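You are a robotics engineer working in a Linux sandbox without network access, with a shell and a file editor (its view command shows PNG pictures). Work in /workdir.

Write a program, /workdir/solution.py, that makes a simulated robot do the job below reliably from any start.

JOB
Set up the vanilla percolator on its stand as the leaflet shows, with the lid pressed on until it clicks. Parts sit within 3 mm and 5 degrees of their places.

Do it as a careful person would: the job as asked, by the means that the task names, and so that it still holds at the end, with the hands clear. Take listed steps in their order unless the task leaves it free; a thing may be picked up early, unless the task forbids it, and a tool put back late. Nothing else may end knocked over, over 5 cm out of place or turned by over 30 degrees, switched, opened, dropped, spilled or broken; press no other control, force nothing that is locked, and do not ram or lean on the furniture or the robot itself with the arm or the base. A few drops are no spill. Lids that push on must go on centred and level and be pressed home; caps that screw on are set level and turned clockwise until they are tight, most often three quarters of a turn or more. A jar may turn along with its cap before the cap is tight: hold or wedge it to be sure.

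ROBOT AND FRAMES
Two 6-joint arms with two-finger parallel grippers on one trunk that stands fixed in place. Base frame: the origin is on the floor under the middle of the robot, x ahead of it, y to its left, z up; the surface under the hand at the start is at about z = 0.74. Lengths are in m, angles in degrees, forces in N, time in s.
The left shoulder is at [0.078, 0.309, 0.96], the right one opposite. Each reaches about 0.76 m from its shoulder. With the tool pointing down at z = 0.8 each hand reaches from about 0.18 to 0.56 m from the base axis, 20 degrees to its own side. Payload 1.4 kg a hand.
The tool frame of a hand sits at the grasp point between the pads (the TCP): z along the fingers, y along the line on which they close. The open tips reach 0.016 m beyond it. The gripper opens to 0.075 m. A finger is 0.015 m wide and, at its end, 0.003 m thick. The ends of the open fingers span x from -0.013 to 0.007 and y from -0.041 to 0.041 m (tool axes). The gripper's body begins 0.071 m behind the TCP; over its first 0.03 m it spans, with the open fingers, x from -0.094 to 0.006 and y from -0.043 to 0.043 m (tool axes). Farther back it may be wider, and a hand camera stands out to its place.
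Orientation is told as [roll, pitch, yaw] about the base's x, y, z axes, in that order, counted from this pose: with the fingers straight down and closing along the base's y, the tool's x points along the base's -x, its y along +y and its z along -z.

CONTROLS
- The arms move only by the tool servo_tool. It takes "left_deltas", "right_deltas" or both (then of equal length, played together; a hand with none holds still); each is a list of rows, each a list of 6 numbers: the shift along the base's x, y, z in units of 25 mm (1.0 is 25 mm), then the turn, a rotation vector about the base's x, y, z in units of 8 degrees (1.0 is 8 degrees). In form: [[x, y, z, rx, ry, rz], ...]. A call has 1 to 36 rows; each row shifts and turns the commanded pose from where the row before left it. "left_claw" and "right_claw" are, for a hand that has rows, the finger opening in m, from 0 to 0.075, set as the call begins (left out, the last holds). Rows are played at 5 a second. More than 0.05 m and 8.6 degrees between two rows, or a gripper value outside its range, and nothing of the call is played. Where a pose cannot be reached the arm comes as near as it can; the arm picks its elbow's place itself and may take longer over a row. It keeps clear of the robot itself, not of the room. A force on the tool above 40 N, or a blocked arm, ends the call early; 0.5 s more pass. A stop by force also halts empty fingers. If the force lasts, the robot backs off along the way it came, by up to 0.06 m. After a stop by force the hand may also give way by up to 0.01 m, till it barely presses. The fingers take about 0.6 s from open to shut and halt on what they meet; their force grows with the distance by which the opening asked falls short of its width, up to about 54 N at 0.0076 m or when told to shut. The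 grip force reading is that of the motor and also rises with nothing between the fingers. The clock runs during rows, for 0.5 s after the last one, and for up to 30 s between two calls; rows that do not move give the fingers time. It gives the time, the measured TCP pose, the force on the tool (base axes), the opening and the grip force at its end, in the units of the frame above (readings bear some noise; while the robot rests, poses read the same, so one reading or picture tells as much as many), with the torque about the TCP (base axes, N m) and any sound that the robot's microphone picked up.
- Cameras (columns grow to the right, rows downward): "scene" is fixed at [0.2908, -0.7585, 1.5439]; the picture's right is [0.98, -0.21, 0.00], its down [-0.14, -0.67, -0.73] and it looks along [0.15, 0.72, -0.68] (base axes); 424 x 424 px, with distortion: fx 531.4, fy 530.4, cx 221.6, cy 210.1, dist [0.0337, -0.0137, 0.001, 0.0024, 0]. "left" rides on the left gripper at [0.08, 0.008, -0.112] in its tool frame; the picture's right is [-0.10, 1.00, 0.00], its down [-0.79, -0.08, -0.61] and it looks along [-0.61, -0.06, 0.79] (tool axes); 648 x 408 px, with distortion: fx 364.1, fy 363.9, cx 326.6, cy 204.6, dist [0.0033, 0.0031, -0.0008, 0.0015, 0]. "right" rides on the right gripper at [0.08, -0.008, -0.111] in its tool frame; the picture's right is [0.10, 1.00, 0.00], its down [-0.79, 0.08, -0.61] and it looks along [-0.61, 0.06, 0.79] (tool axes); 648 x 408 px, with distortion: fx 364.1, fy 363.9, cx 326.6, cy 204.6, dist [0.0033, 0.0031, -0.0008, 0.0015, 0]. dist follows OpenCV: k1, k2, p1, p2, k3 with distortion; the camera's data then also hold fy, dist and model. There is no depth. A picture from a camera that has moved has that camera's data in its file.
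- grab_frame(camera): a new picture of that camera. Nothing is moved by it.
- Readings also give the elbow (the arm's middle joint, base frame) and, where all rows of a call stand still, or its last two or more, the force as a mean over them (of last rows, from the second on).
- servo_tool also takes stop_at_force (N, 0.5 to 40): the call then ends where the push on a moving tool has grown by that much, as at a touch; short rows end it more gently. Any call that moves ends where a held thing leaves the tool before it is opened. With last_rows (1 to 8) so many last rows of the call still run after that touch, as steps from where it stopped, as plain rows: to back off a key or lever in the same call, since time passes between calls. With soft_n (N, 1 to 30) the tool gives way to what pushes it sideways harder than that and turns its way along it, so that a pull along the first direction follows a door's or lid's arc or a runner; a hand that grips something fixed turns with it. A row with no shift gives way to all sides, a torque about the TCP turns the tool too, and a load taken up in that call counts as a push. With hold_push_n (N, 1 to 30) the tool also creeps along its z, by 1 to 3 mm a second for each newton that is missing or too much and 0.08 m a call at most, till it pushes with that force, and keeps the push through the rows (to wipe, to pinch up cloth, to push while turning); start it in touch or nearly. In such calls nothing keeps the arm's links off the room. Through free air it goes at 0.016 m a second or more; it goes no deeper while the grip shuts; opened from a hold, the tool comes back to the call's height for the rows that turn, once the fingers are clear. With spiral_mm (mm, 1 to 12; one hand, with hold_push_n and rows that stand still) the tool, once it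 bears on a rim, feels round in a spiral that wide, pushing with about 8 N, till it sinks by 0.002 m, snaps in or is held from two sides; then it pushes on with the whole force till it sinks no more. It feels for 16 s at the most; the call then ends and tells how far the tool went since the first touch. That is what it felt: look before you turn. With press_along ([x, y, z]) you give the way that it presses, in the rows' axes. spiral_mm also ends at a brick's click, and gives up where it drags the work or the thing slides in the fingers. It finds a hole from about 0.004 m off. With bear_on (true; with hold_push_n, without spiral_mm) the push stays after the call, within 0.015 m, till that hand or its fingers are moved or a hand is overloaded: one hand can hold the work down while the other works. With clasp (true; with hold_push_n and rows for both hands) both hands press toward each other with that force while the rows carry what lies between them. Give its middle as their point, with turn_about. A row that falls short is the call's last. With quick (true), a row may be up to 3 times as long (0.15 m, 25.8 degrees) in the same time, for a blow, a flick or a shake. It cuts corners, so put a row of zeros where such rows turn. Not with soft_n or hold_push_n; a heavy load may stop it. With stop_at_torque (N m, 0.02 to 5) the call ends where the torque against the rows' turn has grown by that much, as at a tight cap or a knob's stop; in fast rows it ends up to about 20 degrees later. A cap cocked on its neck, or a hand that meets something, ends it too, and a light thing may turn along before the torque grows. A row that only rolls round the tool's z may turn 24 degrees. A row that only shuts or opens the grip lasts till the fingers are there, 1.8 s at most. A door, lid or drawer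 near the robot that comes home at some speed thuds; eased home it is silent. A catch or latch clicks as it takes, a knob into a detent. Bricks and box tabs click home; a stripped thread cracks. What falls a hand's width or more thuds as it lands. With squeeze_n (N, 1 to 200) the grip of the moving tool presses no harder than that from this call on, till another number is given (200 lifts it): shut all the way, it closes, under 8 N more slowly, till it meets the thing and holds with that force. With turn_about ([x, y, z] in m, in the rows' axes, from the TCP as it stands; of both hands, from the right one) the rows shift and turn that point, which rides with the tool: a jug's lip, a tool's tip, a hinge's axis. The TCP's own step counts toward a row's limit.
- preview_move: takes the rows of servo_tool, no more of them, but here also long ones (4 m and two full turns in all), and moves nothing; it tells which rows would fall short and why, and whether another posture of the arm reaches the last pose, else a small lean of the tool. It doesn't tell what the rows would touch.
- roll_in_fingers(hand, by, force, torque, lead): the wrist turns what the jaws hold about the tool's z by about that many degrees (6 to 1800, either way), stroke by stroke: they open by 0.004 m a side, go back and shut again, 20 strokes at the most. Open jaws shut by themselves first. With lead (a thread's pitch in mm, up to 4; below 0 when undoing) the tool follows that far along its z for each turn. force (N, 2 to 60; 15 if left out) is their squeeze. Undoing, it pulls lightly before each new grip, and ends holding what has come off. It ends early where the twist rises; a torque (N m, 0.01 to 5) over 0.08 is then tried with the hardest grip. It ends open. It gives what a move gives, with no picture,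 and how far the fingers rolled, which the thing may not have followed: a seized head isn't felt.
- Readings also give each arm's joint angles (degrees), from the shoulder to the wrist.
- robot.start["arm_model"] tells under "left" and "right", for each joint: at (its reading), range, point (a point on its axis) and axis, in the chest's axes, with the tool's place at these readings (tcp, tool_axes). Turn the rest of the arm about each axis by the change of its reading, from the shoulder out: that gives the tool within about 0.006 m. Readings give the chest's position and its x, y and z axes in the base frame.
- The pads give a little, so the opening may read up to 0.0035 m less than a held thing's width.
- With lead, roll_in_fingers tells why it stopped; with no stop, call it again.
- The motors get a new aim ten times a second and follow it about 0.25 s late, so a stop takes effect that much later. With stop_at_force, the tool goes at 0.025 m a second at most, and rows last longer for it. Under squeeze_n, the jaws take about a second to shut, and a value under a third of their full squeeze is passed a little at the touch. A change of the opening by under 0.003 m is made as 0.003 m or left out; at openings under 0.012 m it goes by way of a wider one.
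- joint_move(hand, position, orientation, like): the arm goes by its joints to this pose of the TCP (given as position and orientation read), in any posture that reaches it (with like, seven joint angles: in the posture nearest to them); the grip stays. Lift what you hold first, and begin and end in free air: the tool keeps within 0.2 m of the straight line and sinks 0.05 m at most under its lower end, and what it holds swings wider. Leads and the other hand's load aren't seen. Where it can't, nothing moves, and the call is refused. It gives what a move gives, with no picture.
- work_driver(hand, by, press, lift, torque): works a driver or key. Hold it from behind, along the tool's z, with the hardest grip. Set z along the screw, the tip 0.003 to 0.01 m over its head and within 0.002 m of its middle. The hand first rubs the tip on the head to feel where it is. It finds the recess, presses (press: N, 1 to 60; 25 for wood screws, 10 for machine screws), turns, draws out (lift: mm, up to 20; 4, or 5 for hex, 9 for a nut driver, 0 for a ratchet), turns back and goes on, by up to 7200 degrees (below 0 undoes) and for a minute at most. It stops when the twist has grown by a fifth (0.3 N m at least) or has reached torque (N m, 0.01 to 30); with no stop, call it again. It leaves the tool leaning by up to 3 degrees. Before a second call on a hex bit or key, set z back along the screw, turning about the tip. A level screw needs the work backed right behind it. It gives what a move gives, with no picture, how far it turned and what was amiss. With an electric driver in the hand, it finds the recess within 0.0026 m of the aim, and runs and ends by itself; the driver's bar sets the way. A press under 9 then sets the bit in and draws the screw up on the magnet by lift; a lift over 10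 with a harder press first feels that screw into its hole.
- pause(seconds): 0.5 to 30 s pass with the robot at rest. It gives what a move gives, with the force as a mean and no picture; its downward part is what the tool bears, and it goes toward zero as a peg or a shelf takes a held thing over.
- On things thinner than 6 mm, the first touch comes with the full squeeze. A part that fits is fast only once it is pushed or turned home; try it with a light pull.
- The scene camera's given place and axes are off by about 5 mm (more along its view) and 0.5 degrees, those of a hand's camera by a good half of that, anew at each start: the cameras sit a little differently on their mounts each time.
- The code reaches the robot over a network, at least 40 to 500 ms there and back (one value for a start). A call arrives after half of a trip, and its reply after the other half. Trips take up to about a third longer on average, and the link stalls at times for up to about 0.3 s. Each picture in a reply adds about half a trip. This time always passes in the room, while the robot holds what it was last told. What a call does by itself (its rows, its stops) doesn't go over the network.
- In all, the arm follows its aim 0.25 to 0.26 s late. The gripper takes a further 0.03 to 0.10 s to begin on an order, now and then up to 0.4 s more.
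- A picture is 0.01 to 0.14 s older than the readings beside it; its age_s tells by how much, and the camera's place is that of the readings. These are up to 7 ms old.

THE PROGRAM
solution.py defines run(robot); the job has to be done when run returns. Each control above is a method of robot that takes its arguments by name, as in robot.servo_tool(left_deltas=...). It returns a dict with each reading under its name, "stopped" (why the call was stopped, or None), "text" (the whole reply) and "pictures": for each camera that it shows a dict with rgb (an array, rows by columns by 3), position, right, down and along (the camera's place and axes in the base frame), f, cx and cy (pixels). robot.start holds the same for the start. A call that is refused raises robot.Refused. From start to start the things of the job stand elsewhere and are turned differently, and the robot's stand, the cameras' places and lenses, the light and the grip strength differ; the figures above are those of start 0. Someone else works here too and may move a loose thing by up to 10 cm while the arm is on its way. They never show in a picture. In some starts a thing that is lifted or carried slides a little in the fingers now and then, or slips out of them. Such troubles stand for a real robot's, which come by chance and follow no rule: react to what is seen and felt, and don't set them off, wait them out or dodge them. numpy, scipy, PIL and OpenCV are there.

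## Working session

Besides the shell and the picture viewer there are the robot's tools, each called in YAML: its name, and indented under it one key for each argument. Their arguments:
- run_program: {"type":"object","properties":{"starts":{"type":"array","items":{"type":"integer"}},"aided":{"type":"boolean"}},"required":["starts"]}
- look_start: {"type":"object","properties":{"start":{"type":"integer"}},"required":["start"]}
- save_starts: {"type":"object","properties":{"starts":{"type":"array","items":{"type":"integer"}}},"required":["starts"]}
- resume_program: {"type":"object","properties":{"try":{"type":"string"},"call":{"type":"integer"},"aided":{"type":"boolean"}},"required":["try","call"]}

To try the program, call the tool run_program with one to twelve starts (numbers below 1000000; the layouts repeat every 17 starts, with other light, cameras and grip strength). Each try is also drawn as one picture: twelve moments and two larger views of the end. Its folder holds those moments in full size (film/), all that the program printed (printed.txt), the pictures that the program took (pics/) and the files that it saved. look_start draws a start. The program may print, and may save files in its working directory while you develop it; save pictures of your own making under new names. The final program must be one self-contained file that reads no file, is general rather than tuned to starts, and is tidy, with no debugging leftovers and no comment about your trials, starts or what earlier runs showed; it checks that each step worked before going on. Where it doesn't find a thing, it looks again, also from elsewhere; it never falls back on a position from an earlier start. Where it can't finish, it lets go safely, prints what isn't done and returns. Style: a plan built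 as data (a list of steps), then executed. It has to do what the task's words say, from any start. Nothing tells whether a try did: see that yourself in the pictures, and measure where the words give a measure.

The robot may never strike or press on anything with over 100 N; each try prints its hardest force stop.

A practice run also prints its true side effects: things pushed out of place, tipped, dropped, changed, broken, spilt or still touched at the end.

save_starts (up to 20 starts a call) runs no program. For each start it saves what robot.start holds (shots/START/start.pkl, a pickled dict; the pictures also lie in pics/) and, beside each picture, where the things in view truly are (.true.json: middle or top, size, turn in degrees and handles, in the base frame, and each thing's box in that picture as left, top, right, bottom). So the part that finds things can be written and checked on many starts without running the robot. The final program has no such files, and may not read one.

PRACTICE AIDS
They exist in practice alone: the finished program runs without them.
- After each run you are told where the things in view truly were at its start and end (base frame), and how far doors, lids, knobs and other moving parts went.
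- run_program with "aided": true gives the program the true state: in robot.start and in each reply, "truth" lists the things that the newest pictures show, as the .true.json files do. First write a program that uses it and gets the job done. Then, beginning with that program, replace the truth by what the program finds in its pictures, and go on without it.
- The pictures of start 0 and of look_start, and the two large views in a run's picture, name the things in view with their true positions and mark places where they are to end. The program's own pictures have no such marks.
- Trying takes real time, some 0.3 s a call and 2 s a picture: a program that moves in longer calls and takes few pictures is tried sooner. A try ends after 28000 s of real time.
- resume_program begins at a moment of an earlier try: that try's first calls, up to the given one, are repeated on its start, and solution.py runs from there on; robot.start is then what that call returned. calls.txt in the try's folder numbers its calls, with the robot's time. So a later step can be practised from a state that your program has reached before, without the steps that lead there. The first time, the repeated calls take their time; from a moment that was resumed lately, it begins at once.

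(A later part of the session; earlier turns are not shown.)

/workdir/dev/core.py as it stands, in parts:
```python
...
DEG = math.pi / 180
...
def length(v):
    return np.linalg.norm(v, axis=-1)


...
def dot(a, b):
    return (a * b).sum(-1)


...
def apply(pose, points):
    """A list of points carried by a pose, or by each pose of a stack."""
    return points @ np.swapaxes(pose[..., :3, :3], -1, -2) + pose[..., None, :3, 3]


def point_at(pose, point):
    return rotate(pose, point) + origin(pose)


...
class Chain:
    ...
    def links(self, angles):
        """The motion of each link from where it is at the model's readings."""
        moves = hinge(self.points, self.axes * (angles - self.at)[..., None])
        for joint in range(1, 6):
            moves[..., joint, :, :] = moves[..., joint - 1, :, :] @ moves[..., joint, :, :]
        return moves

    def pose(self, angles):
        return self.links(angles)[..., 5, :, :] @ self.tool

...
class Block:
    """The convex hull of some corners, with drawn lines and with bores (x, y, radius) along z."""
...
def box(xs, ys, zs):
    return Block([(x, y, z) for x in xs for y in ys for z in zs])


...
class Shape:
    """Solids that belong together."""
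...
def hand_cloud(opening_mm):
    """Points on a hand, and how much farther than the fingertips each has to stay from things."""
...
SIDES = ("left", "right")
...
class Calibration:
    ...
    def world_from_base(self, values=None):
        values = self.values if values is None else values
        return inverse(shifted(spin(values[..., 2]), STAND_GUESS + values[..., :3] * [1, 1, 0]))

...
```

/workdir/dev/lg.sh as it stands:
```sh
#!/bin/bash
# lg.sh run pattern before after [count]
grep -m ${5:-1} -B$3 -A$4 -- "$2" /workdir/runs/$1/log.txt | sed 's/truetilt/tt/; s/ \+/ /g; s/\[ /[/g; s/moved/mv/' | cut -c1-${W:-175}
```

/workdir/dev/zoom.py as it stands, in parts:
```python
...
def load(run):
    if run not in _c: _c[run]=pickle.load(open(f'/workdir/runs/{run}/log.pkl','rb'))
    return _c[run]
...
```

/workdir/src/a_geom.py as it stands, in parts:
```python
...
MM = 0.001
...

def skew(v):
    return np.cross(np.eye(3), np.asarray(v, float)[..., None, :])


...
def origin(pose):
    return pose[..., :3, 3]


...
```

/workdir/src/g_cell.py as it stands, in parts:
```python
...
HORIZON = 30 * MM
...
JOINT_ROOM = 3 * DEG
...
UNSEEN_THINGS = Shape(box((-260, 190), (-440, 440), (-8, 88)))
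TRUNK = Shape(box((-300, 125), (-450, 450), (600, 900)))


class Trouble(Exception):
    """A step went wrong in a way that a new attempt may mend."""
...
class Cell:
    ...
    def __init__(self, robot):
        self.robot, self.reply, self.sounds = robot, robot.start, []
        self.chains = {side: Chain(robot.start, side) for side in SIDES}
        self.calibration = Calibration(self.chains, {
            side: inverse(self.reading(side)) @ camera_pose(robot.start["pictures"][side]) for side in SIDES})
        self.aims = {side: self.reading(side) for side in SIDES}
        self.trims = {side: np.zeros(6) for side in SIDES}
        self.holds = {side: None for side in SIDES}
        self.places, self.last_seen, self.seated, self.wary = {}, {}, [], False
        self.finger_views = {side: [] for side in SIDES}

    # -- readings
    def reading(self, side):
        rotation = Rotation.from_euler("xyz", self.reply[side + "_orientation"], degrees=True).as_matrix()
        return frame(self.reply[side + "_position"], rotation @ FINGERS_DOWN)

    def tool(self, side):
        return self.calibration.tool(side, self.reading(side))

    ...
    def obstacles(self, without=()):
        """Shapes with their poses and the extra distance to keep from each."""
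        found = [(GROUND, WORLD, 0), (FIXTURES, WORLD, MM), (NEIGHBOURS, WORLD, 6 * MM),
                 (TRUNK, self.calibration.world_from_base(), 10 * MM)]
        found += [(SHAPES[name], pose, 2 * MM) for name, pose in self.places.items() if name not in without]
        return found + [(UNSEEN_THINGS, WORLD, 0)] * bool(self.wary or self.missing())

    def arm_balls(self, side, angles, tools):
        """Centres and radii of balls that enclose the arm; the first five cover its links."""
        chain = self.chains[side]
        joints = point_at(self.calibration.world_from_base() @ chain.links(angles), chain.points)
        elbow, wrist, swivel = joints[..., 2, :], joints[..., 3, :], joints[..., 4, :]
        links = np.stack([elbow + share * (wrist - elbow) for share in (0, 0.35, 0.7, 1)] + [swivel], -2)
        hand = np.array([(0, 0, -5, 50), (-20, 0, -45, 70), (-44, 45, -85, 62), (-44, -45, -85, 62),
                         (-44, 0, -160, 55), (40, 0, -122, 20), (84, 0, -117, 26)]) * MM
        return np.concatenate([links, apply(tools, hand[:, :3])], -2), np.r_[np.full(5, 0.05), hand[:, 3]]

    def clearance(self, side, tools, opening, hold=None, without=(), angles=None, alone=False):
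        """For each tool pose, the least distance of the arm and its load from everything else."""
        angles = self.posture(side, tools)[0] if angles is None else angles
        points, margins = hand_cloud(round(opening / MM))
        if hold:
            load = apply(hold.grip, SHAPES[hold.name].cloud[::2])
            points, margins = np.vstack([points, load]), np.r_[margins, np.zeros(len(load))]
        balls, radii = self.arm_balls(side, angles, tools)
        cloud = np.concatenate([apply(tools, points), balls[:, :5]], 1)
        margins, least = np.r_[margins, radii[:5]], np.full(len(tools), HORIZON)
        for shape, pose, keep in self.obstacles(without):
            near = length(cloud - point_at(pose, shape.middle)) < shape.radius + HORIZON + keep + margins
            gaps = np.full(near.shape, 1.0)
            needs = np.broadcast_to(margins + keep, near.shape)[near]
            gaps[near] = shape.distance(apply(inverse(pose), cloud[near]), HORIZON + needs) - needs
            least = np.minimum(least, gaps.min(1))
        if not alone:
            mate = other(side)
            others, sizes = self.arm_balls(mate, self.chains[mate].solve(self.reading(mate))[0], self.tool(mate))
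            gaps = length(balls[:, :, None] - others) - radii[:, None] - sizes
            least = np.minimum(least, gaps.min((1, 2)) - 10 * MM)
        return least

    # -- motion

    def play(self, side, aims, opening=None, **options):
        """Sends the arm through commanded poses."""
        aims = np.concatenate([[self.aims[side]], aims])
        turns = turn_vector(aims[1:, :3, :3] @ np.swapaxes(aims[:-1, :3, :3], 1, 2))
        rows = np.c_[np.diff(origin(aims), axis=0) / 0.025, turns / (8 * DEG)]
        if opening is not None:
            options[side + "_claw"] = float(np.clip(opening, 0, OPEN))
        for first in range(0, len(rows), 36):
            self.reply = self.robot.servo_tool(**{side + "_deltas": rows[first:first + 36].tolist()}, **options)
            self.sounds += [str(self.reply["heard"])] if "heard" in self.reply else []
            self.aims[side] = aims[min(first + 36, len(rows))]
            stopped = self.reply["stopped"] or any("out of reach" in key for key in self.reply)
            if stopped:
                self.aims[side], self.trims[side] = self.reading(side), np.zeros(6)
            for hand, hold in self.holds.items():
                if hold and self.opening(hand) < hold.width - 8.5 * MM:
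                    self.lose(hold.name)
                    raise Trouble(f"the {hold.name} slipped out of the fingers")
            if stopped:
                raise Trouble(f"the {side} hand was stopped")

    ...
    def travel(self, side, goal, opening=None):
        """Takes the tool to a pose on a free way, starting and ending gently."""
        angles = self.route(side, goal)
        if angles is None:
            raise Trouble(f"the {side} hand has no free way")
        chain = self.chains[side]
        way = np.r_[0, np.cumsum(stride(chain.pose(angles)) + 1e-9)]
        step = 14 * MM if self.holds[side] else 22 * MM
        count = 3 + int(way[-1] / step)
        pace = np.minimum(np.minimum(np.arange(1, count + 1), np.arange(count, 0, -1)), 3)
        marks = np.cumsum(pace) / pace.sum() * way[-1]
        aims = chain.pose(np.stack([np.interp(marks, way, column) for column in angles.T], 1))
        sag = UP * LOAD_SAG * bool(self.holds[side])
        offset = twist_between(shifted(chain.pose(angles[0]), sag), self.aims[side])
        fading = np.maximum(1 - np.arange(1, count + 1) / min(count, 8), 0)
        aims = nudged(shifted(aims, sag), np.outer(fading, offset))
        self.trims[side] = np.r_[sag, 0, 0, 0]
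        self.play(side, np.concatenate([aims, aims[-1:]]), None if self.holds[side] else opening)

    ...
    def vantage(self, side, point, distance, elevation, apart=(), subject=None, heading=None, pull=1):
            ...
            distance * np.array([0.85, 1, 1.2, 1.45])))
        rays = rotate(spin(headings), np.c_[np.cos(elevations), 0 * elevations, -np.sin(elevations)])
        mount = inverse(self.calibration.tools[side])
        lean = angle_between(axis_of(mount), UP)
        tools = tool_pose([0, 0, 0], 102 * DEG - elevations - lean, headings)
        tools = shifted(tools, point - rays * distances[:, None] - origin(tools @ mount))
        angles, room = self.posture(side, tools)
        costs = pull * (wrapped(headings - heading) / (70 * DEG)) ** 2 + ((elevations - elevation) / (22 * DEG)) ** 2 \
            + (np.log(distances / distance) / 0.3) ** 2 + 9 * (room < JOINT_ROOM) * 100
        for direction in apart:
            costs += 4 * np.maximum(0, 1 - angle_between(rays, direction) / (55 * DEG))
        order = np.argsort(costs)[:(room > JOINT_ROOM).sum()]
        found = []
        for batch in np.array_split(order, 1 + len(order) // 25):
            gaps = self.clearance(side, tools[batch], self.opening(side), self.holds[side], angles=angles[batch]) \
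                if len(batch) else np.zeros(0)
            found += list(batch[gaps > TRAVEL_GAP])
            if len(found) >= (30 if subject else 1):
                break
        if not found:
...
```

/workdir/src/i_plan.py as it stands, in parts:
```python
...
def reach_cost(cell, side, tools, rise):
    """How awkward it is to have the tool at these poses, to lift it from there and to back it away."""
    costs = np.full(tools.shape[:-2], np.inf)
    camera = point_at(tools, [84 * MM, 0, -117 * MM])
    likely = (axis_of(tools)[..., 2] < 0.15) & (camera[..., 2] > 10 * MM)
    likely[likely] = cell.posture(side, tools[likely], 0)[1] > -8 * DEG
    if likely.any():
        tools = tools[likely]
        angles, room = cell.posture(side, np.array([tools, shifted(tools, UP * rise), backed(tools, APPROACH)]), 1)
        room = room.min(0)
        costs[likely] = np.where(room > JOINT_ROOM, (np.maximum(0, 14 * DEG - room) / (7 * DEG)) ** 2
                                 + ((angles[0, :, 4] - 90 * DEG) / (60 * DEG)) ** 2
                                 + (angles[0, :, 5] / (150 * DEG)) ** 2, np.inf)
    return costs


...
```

```bash
cd /workdir && export OMP_NUM_THREADS=1 OPENBLAS_NUM_THREADS=1 && cat > dev/t17.py <<'EOF'
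import sys,pickle; sys.path.insert(0,'/workdir/dev')
from core import *
np.set_printoptions(precision=0,suppress=True,linewidth=200)
ch,B,OK=pickle.load(open('/tmp/selfc.pkl','rb')); OK=OK[OK[:,2]>125*DEG][::2]
pts,mar=hand_cloud(75)
def seg(p,a,b): s=np.clip(dot(p-a,b-a)/dot(b-a,b-a),0,1); return length(p-a-s[...,None]*(b-a))
def feats(q):
    P=point_at(ch.links(q),ch.points); T=ch.pose(q); C=apply(T,pts)
    up=(seg(C,P[:,1:2],P[:,2:3])-mar).min(1)
    base=(seg(C,P[:,0:1]-[0,0,.03],P[:,0:1]+[0,0,.04])-mar).min(1)
    out={'up':up,'base':base}
    for z in (.88,):
        d=np.hypot(np.maximum(C[...,0]-.1,0),np.maximum(C[...,2]-z,0))-mar
        out['box']=d.min(1); i=d.argmin(1); out['at']=C[np.arange(len(q)),i]
    return out
fb=feats(B); fo=feats(OK)
for k in ('up','base','box'): print(k,np.sort(fo[k])[[0,3,10,30,100,300]]*1e3)
o=np.argsort(fb['box'])
for i in o: print(B[i]/DEG,'up %.0f base %.0f box %.0f'%tuple(fb[k][i]*1e3 for k in('up','base','box')),fb['at'][i]*1e3)
EOF
python3 dev/t17.py | cut -c1-170
```

```text
up [24. 27. 32. 43. 62. 94.]
base [ 34.  45.  55.  64.  84. 110.]
box [ 3.  9. 14. 30. 49. 74.]
[ 34. -49. 165.  28. 122.  38.] up 68 base 61 box -3 [  92. -240.  881.]
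[ 60.  -9. 151.  52. 113. -83.] up 44 base 55 box 7 [ 105. -216.  888.]
[-35.  25. 166.  -7.  39.  98.] up 99 base 88 box 12 [ 117. -307.  808.]
[ 71.  17. 159. -45. 134. -23.] up 150 base 147 box 15 [141. -83. 919.]
[ 70.  31. 104.  68. 121. -23.] up 127 base 215 box 20 [125.  10. 886.]
[ 55.   0. 154. -15.  78. -49.] up 149 base 172 box 21 [123. -41. 891.]
[ 34.  20. 162.   3. 127. -62.] up 105 base 79 box 22 [ 127. -225.  790.]
[ 33. -16. 157.  33. 112. -70.] up 70 base 76 box 23 [ 125. -205.  891.]
[ 52.   4. 151.   3.  94. -59.] up 150 base 162 box 25 [130. -83. 876.]
[ 50.  10. 137.  59. 124.  11.] up 32 base 65 box 25 [ 130. -185.  881.]
[  5.   1. 154.  33.  40. 102.] up 84 base 78 box 25 [ 130. -243.  882.]
[  20.  -22.  154.   49.   81. -110.] up 34 base 52 box 26 [ 118. -251.  902.]
[ 48.   2. 161. -58.  87.  39.] up 138 base 162 box 30 [135. -47. 880.]
[ 54.  45. 121.  59. 114. -30.] up 118 base 142 box 30 [ 135. -118.  781.]
[ 36.  -6. 167. -29.  60. -21.] up 103 base 123 box 31 [ 135. -144.  885.]
[ 39.  10. 152.  19. 113. -20.] up 67 base 62 box 31 [ 136. -202.  849.]
[ 61.  11. 165. -75.  92.   4.] up 125 base 150 box 32 [126. -18. 907.]
[  6.   4. 164.   2.  51. -89.] up 95 base 99 box 32 [ 136. -210.  890.]
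[  6. -19. 157.  25.  60.  20.] up 39 base 51 box 33 [ 104. -241.  917.]
[ -0. -14. 159.  28. 101. -99.] up 80 base 73 box 33 [ 136. -277.  894.]
[  14.  -25.  153.   52.   76. -108.] up 34 base 52 box 35 [ 128. -255.  903.]
[ 22.   8. 163. -14.  47. -98.] up 118 base 134 box 35 [ 140. -188.  867.]
[ 37.  56. 131.  43. 137. -20.] up 95 base 119 box 38 [ 143. -249.  810.]
[ 23.   8. 167. -40.  68.   0.] up 110 base 126 box 39 [ 144. -225.  803.]
[-15.  58. 126.  57.  56.  71.] up 143 base 114 box 40 [ 145. -330.  808.]
[ -26.  -29.  149.   62.   66. -107.] up 30 base 48 box 40 [ 135. -341.  902.]
[  1.  15. 148.   9.  65.  -8.] up 108 base 85 box 41 [ 145. -280.  867.]
[  7.  15. 147.  12.  50. -23.] up 115 base 89 box 42 [ 147. -292.  856.]
[  0.  -6. 147.  52. 121.  92.] up 61 base 72 box 42 [ 137. -303.  910.]
[ 45.   5. 141.   9.  49. -35.] up 172 base 171 box 43 [139. -95. 907.]
[ 48.   7. 135.  25.  64. -33.] up 142 base 148 box 43 [ 137. -102.  910.]
[ 38.  45. 120.  67. 107. -54.] up 124 base 133 box 43 [ 148. -158.  838.]
[-17.  37. 135.  27.  55.  -4.] up 106 base 91 box 44 [ 148. -328.  865.]
[-28.  28. 165. -50.  41.  15.] up 130 base 110 box 46 [ 151. -296.  782.]
[ 30.  28. 150. -40.  58.  43.] up 180 base 191 box 46 [ 151. -107.  851.]
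[ -7. -29. 152.  28.  74.  -5.] up 41 base 54 box 48 [ 121. -328.  928.]
[  9.  19. 153. -10. 124.   4.] up 136 base 107 box 49 [ 153. -317.  830.]
[-15.  26. 150. -23. 132. -27.] up 159 base 142 box 49 [ 154. -422.  859.]
[ 53.  51. 109. -23.  54.  69.] up 260 base 351 box 50 [155.  45. 846.]
[-20.  -1. 158. -10.  78. -12.] up 128 base 110 box 52 [ 156. -380.  839.]
[ 54.  29. 112.  35.  42. -96.] up 233 base 275 box 53 [148.  -3. 906.]
[ 40.   1. 164. -37. 111.  26.] up 121 base 142 box 53 [ 157. -138.  842.]
[ 59.  23. 129. -23. 111.  59.] up 232 base 288 box 53 [157.  86. 866.]
[ 22.  26. 134.  43.  67. -56.] up 129 base 128 box 53 [ 153. -203.  782.]
[ -22.   16.  137.   49.   91. -105.] up 104 base 108 box 53 [ 157. -416.  892.]
[ 41.   6. 154.  -7. 111.  86.] up 147 base 169 box 54 [158. -52. 849.]
[-34.  -8. 142.  47.  42. -19.] up 31 base 51 box 56 [ 129. -342.  933.]
[ -5.  22. 134.  57. 111.  93.] up 105 base 107 box 57 [ 157. -328.  807.]
[ 37.   9. 128.  53.  74. -41.] up 114 base 134 box 60 [ 160. -162.  847.]
[  62.   65.  119.  -73.  136. -106.] up 229 base 320 box 67 [209.  19. 806.]
[ 39. -44. 150.  45. 119. -12.] up 23 base 30 box 72 [ 146. -211.  942.]
[ 63.  59. 117. -74. 120.  83.] up 238 base 330 box 75 [217.  35. 843.]
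[ 42. -23. 140.  49. 119.   2.] up 31 base 51 box 84 [ 163. -173.  943.]
[  5. -25. 142.  41.  85.  -5.] up 37 base 56 box 87 [ 138. -278.  963.]
[-34. -29. 135.  66.  49.  -9.] up 28 base 64 box 115 [ 170. -377.  977.]
[-34. -31. 131.  74.  40. -29.] up 30 base 67 box 129 [  96. -330. 1013.]
```

```bash
cd /workdir && cat dev/t10.py && cat src/c_shapes.py | sed -n 1,181p
```

```text
from core import *; import pickle,glob,sys,time
def txt(n,m):
    T=inverse(m.hold.grip); al=angle_between(axis_of(T),-UP)/DEG*np.sign(-T[2,0])
    return '%s %s a%.0f h%.0f c%.1f'%(n[:3],m.side[0],al,origin(T)[2]*1e3,m.cost)
for a in sys.argv[1:]:
    c=pickle.load(open(glob.glob(f'/workdir/runs/01[01]_start{a}')[0]+'/cell.pkl','rb')); o=[]; t=time.time(); first=dict(c.places); c.seated=[]
    for n in SEATS:
        B=seat_stances(c,n); m=best_move(Stances(c,n,c.places[n]),B)
        if m:
            if m.cost>2.5 or n=='body': o.append(txt(n,m))
        if not m or m.cost>7:
            now=c.places; c.places=first; m=best_relay(c,Stances(c,n,c.places[n]),B); c.places=now
            o.append('RELAY '+(txt(n,m)+' to %s %s'%((middle_of(n,m.goal)*1e3).round(),axis_of(m.goal).round(1)) if m else n+' NONE'))
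        c.places[n]=seat_of(c,n); c.seated.append(n)
    print(int(a)%17,' | '.join(o),'%.0fs'%(time.time()-t),flush=True)
# ---------------------------------------------------------------- shapes
# A solid tells the edges that it shows to an eye, what it hides and how far points are from it.
# Solids are described in mm.

EDGE_STEP = 3.5 * MM
SKIN = 0.6 * MM


def strung(corners, step):
    """Points and directions along a chain of straight lines."""
    points, directions = [], []
    for a, b in zip(corners, corners[1:]):
        count = max(1, round(length(b - a) / step))
        points.append(a + np.outer((np.arange(count) + 0.5) / count, b - a))
        directions.append(np.tile(unit(b - a), (count, 1)))
    return np.vstack(points), np.vstack(directions)


def circled(centre, radius):
    count = max(10, round(2 * math.pi * radius / EDGE_STEP))
    angles = np.arange(count) * 2 * math.pi / count
    rays = np.c_[np.cos(angles), np.sin(angles), np.zeros(count)]
    return centre + radius * rays, np.cross(UP, rays)


def joined(edges):
    edges = list(edges) + [(np.zeros((0, 3)), np.zeros((0, 3)))]
    return np.vstack([edge[0] for edge in edges]), np.vstack([edge[1] for edge in edges])


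class Lathe:
    """A solid of revolution, from the corners (radius, height, marks) of its cross-section.

    The mark "o" says that the corner shows as a circle, "|" that the wall after it shows an outline.
    """

    def __init__(self, profile, at=(0, 0, 0), opaque=True):
        self.at, self.opaque = np.array(at) * MM, opaque
        self.corners = np.array([corner[:2] for corner in profile], float) * MM
        self.sides = np.roll(self.corners, -1, 0) - self.corners
        marks = ["".join(corner[2:]) for corner in profile]
        self.walls = [index for index, mark in enumerate(marks) if "|" in mark]
        self.circles = joined(circled(self.at + UP * height, radius)
                              for (radius, height), mark in zip(self.corners, marks) if "o" in mark)
        rings = [circled(self.at + UP * height, radius)[0] for radius, height in self.corners]
        self.cloud = np.vstack(rings)

    def edges(self, eye):
        eye, found = eye - self.at, [self.circles]
        for index in self.walls:
            (radius, height), (widening, rise) = self.corners[index], self.sides[index]
            grazing = (radius + widening / rise * (eye[2] - height)) / max(length(eye[:2]), MM)
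            for sense in (1, -1) if abs(grazing) < 0.97 else ():
                angle = math.atan2(eye[1], eye[0]) + sense * math.acos(grazing)
                ray = np.array([math.cos(angle), math.sin(angle), 0])
                foot = self.at + ray * radius + UP * height
                found.append(strung([foot, foot + ray * widening + UP * rise], EDGE_STEP))
        return joined(found)

    def hides(self, points, eye):
        if not self.opaque:
            return np.zeros(len(points), bool)
        start, ray = (points - self.at)[:, None], unit(eye - points)[:, None]
        (radius, height), (widening, rise) = self.corners.T, self.sides.T
        flat = abs(rise) < 1e-7
        reach = (height - start[..., 2]) / (ray[..., 2] + 1e-12)
        off = length(start[..., :2] + reach[..., None] * ray[..., :2]) - radius
        hidden = flat & (reach > SKIN) & (off * (off - widening) < 0)
        slope = widening / np.where(flat, 1, rise)
        level = radius + slope * (start[..., 2] - height)
        a = dot(ray[..., :2], ray[..., :2]) - (slope * ray[..., 2]) ** 2 + 1e-12
        b = dot(start[..., :2], ray[..., :2]) - level * slope * ray[..., 2]
        square = b * b - a * (dot(start[..., :2], start[..., :2]) - level ** 2)
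        for sense in (1, -1):
            reach = (sense * np.sqrt(np.maximum(square, 0)) - b) / a
            above = start[..., 2] + reach * ray[..., 2] - height
            hidden |= (square > 1e-8) & (reach > SKIN) & (above * (above - rise) < 0)
        return hidden.any(1)

    def distance(self, points):
        points = points - self.at
        offset = np.c_[length(points[:, :2]), points[:, 2]][:, None] - self.corners
        share = np.clip(dot(offset, self.sides) / dot(self.sides, self.sides), 0, 1)
        gap = length(offset - share[..., None] * self.sides).min(1)
        level = offset[..., 1] / (self.sides[:, 1] + 1e-12)
        crossings = (level >= 0) & (level < 1) & (offset[..., 0] < level * self.sides[:, 0])
        return np.where(crossings.sum(1) % 2, -gap, gap)


class Block:
    """The convex hull of some corners, with drawn lines and with bores (x, y, radius) along z."""

    def __init__(self, corners, lines=(), bores=(), step=EDGE_STEP):
        self.cloud = np.array(corners, float) * MM
        self.planes = np.unique(ConvexHull(self.cloud).equations.round(7), axis=0)
        self.bores = np.array(bores, float).reshape(-1, 3) * MM
        levels = self.cloud[:, 2].min(), self.cloud[:, 2].max()
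        self.lines = joined([strung(np.array(line, float) * MM, step) for line in lines]
                            + [circled(np.array([x, y, z]), radius)
                               for x, y, radius in self.bores for z in levels])

    def edges(self, eye):
        return self.lines

    def hides(self, points, eye):
        ray = unit(eye - points)
        height = points @ self.planes[:, :3].T + self.planes[:, 3] + 0.1 * MM
        slope = ray @ self.planes[:, :3].T + 1e-12
        enter = np.maximum(np.where(slope < 0, -height / slope, 0).max(1), 0)
        leave = np.minimum(np.where(slope > 0, -height / slope, 9).min(1), length(eye - points))
        hidden = leave - enter > SKIN
        for x, y, radius in self.bores:
            ends = points[:, :2] + np.stack([enter, leave])[..., None] * ray[:, :2]
            hidden &= length(ends - [x, y]).max(0) > radius + 0.1 * MM
        return hidden

    def distance(self, points):
        return (points @ self.planes[:, :3].T + self.planes[:, 3]).max(1)


def box(xs, ys, zs):
    return Block([(x, y, z) for x in xs for y in ys for z in zs])


def slab(outline, bottom, top, drawn=(), **options):
    """A prism whose outline shows at the drawn heights."""
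    corners = [(x, y, z) for z in (bottom, top) for x, y in outline]
    return Block(corners, [[(x, y, z) for x, y in outline + outline[:1]] for z in drawn], **options)


def oblong(middle, width, span, radius):
    """The outline of a rectangle with round corners."""
    return [(middle + east * (width / 2 - radius) + radius * math.cos((quarter + k / 3) * math.pi / 2),
             north * (span / 2 - radius) + radius * math.sin((quarter + k / 3) * math.pi / 2))
            for quarter, (east, north) in enumerate([(1, 1), (-1, 1), (-1, -1), (1, -1)])
            for k in range(4)]


class Shape:
    """Solids that belong together."""

    SKETCH_POINTS = 64
    SKETCH_STEP = 6 * DEG

    def __init__(self, *solids, turned=False):
        self.solids, self.turned, self.sketches = solids, turned, {}
        self.cloud = np.vstack([solid.cloud for solid in solids])
        self.bounds = [(solid.cloud.min(0), solid.cloud.max(0)) for solid in solids]
        self.middle = (self.cloud.min(0) + self.cloud.max(0)) / 2
        self.radius = length(self.cloud - self.middle).max()

    def hides(self, points, eye):
        hidden, ray = np.zeros(len(points), bool), unit(eye - points)
        for solid, (low, high) in zip(self.solids, self.bounds):
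            near = length(np.cross((low + high) / 2 - points, ray)) < length(high - low) / 2
            if near.any():
                hidden[near] |= solid.hides(points[near], eye)
        return hidden

    def edges(self, eye):
        points, directions = joined(solid.edges(eye) for solid in self.solids)
        shown = ~self.hides(points, eye)
        return points[shown], directions[shown]

    def sketch(self, elevation_index):
        """A fixed number of the edge points that an eye over the x axis sees."""
        if elevation_index not in self.sketches:
            angle = elevation_index * self.SKETCH_STEP
            edges = np.stack(self.edges(self.middle + 0.3 * np.array([math.cos(angle), 0, math.sin(angle)])))
            picks = np.linspace(0, edges.shape[1] - 1, self.SKETCH_POINTS).round().astype(int)
            self.sketches[elevation_index] = edges[:, picks].astype(np.float32)
        return self.sketches[elevation_index]

    def distance(self, points, horizon):
        """Distances of points from the shape, each as far as it is under its horizon."""
        gaps = horizon + np.zeros(len(points))
        for solid, (low, high) in zip(self.solids, self.bounds):
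            near = np.maximum(low - points, points - high).max(1) < gaps
            if near.any():
                gaps[near] = np.minimum(gaps[near], solid.distance(points[near]))
        return gaps
```

```bash
cd /workdir && export OMP_NUM_THREADS=1 OPENBLAS_NUM_THREADS=1 && python3 - <<'EOF'
import re
p='src/g_cell.py'; s=open(p).read()
s=s.replace('''TRUNK = Shape(box((-300, 125), (-450, 450), (600, 900)))
''','''TRUNK = Shape(Block([(x, y, z) for y in (-450, 450) for x, z in ((0, 600), (157, 600), (157, 900), (125, 935), (0, 935))]))
UPPER_ARM_RADIUS = 42 * MM
''')
s=s.replace("(TRUNK, self.calibration.world_from_base(), 10 * MM)]","(TRUNK, self.calibration.world_from_base(), 0)]")
s=s.replace('''    def arm_balls(self, side, angles, tools):
        """Centres and radii of balls that enclose the arm; the first five cover its links."""
        chain = self.chains[side]
        joints = point_at(self.calibration.world_from_base() @ chain.links(angles), chain.points)
        elbow''','''    def joints(self, side, angles):
        chain = self.chains[side]
        return point_at(self.calibration.world_from_base() @ chain.links(angles), chain.points)

    def arm_balls(self, side, angles, tools):
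        """Centres and radii of balls that enclose the arm; the first five cover its links."""
        joints = self.joints(side, angles)
        elbow''')
s=s.replace('''        cloud = np.concatenate([apply(tools, points), balls[:, :5]], 1)
        margins, least = np.r_[margins, radii[:5]], np.full(len(tools), HORIZON)
''','''        cloud, joints = apply(tools, points), self.joints(side, angles)[:, None]
        least = (from_segment(cloud, joints[..., 1, :], joints[..., 2, :]) - margins).min(1) - UPPER_ARM_RADIUS
        cloud, margins = np.concatenate([cloud, balls[:, :5]], 1), np.r_[margins, radii[:5]]
''')
s=s.replace('''            least = np.minimum(least, gaps.min((1, 2)) - 10 * MM)
        return least
''','''            least = np.minimum(least, gaps.min((1, 2)) - 10 * MM)
        return np.minimum(least, HORIZON)

    def dislike(self, side, tools):
        """A cost for tool poses near those at which something has gone wrong."""
        gaps = [np.maximum(length(origin(tools) - origin(pose)), 0.15 * length(tools[..., :3, :3] - pose[:3, :3]).max(-1))
                for hand, pose in self.mishaps if hand == side]
        return sum(3 * np.exp(-(gap / 0.04) ** 2) for gap in gaps)
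''')
s=s.replace('''        self.finger_views = {side: [] for side in SIDES}
''','''        self.finger_views, self.mishaps = {side: [] for side in SIDES}, []
''')
s=s.replace('''                self.aims[side], self.trims[side] = self.reading(side), np.zeros(6)
''','''                self.aims[side], self.trims[side] = self.reading(side), np.zeros(6)
                self.mishaps.append((side, self.calibration.tool(side, aims[-1])))
''')
s=s.replace('''        if angles is None:
            raise Trouble(f"the {side} hand has no free way")
''','''        if angles is None:
            self.mishaps.append((side, goal))
            raise Trouble(f"the {side} hand has no free way")
''')
s=s.replace('''            + (np.log(distances / distance) / 0.3) ** 2 + 9 * (room < JOINT_ROOM) * 100
''','''            + (np.log(distances / distance) / 0.3) ** 2 + self.dislike(side, tools)
        costs[room <= JOINT_ROOM] = np.inf
''')
s=s.replace("order = np.argsort(costs)[:(room > JOINT_ROOM).sum()]","order = np.argsort(costs)[:np.isfinite(costs).sum()]")
open(p,'w').write(s)
p='src/a_geom.py'; s=open(p).read()
s=s.replace('''def skew(v):''','''def from_segment(points, a, b):
    """The distances of points from the straight line between a and b."""
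    share = np.clip(dot(points - a, b - a) / dot(b - a, b - a), 0, 1)
    return length(points - a - share[..., None] * (b - a))


def skew(v):''')
open(p,'w').write(s)
p='src/i_plan.py'; s=open(p).read()
s=s.replace('''                                 + (angles[0, :, 5] / (150 * DEG)) ** 2, np.inf)''','''                                 + (angles[0, :, 5] / (150 * DEG)) ** 2 + cell.dislike(side, tools), np.inf)''')
open(p,'w').write(s)
p='dev/t10.py'; s=open(p).read()
s=s.replace("c.seated=[]","c.seated=[]; c.mishaps=[]")
open(p,'w').write(s)
EOF
python3 build.py && cd dev && (python3 t10.py 34 35 36 37 38 39 40 41 > /tmp/a.txt & python3 t10.py 42 43 44 45 46 47 49 50 > /tmp/b.txt; wait; cat /tmp/a.txt /tmp/b.txt)
```

```text
0 bod l a38 h56 c0.2 | dis l a45 h20 c3.1 2s
1 bod l a45 h80 c1.3 | RELAY dis r a30 h21 c1.2 to [-180.   -0.   -2.] [ 0. -0.  1.] 3s
2 bod l a37 h56 c0.2 | bas l a82 h60 c5.8 4s
3 bod l a52 h79 c1.7 2s
4 bod r a75 h49 c1.9 | RELAY bas r a120 h46 c1.9 to [ -60. -280.   22.] [ 1. -0.  0.] | dis l a52 h18 c5.9 3s
5 bod l a37 h56 c0.2 | RELAY dis l a52 h18 c2.6 to [-180.   -0.   -2.] [-0. -0.  1.] 2s
6 bod r a38 h56 c0.2 3s
7 bod l a37 h56 c0.2 2s
8 bod l a38 h56 c0.2 3s
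9 bod r a38 h56 c0.2 2s
10 bod l a52 h79 c1.4 2s
11 bod r a38 h56 c0.2 2s
12 bod r a38 h56 c0.2 4s
13 bod r a38 h56 c0.2 | RELAY bas r a120 h46 c2.0 to [ -60. -280.   22.] [ 1. -0.  0.] 4s
15 bod r a38 h56 c0.2 2s
16 pla l a45 h12 c3.0 | bod l a38 h56 c0.5 | dis l a52 h18 c2.8 2s
```

```bash
cd /workdir && W=200 dev/lg.sh 016_start64 "TROUBLE" 8 3 3
```

```text
 #263 views sieve q0.54 m[13 8]/[16 13] [0.3 -0.8 100.5] tilt 0.2 mv [-0.1 -0.2 0.8] 0.3deg ERR [0.2 0.1 0.6] tt 0
 #263 sight_rest disc q0.78 m[73 78]/[87 96] [-0.1 -0.1 167.9] tilt 0.5 mv [0.6 0.0 0.2] 0.7deg ERR [-0.1 -0.1 -0.0] tt 0
===== put the lid on
move lid right a38 cost 0.0
-- take
#264 t463 l travel n23 [-192.6 370.2 210.3] lag [0.4 1.7 -1.7] F [1.5, 0.1, 0.2] w75.0 
#265 t468 r travel n18 [45.7 -276.2 128.2] lag [-4.1 0.0 -7.1] F [-5.4, 1.2, -2.3] w74.7 
 #266 sight_rest lid q0.73 m[100]/[126] [99.9 -288.0 1.9] tilt 1.2 mv [8.3 -1.4 2.1] 1.4deg ERR [9.4 -2.0 2.5] tt 0
TROUBLE the lid has shifted
PRINT Trying to put the lid on: the lid has shifted.
===== put the lid on
move lid right a38 cost 0.0
-- take
#267 t470 r travel n5 [47.1 -277.6 130.0] lag [2.7 -0.7 0.1] F [6.6, 0.5, 1.3] w74.7 
TROUBLE the lid has been mv
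PRINT Trying to put the lid on: the lid has been mv.
#269 t472 r travel n5 [42.5 -277.6 150.1] lag [-0.3 -0.9 -1.5] F [-7.4, 0.2, -1.1] w74.7 
#271 t476 r travel n16 [55.3 -349.4 138.2] lag [0.4 -0.1 -4.2] F [-0.8, 0.5, -0.1] w74.7 
 #272 recall lid q0.54 m[35 107]/[126 127] [98.8 -287.7 0.9] tilt 0.6 mv [-1.1 0.3 -1.0] 1.7deg ERR [7.5 -1.9 1.6] tt 0
identify 2 missing [] hints [] {'lid': '[98.8 -287.7 0.9] tilt 0.6'}
===== put the lid on
move lid right a38 cost 0.0
-- take
#273 t480 r travel n14 [67.9 -289.6 134.2] lag [12.5 -3.0 -0.1] F [-9.4, 0.8, -1.7] w74.7 
 #274 sight_rest lid q0.75 m[102]/[126] [104.4 -285.6 2.7] tilt 1.8 mv [5.6 2.1 1.8] 2.3deg ERR [14.3 0.5 3.4] tt 0
TROUBLE the lid has shifted
PRINT Trying to put the lid on: the lid has shifted.
===== put the lid on
move lid right a38 cost 0.0
```

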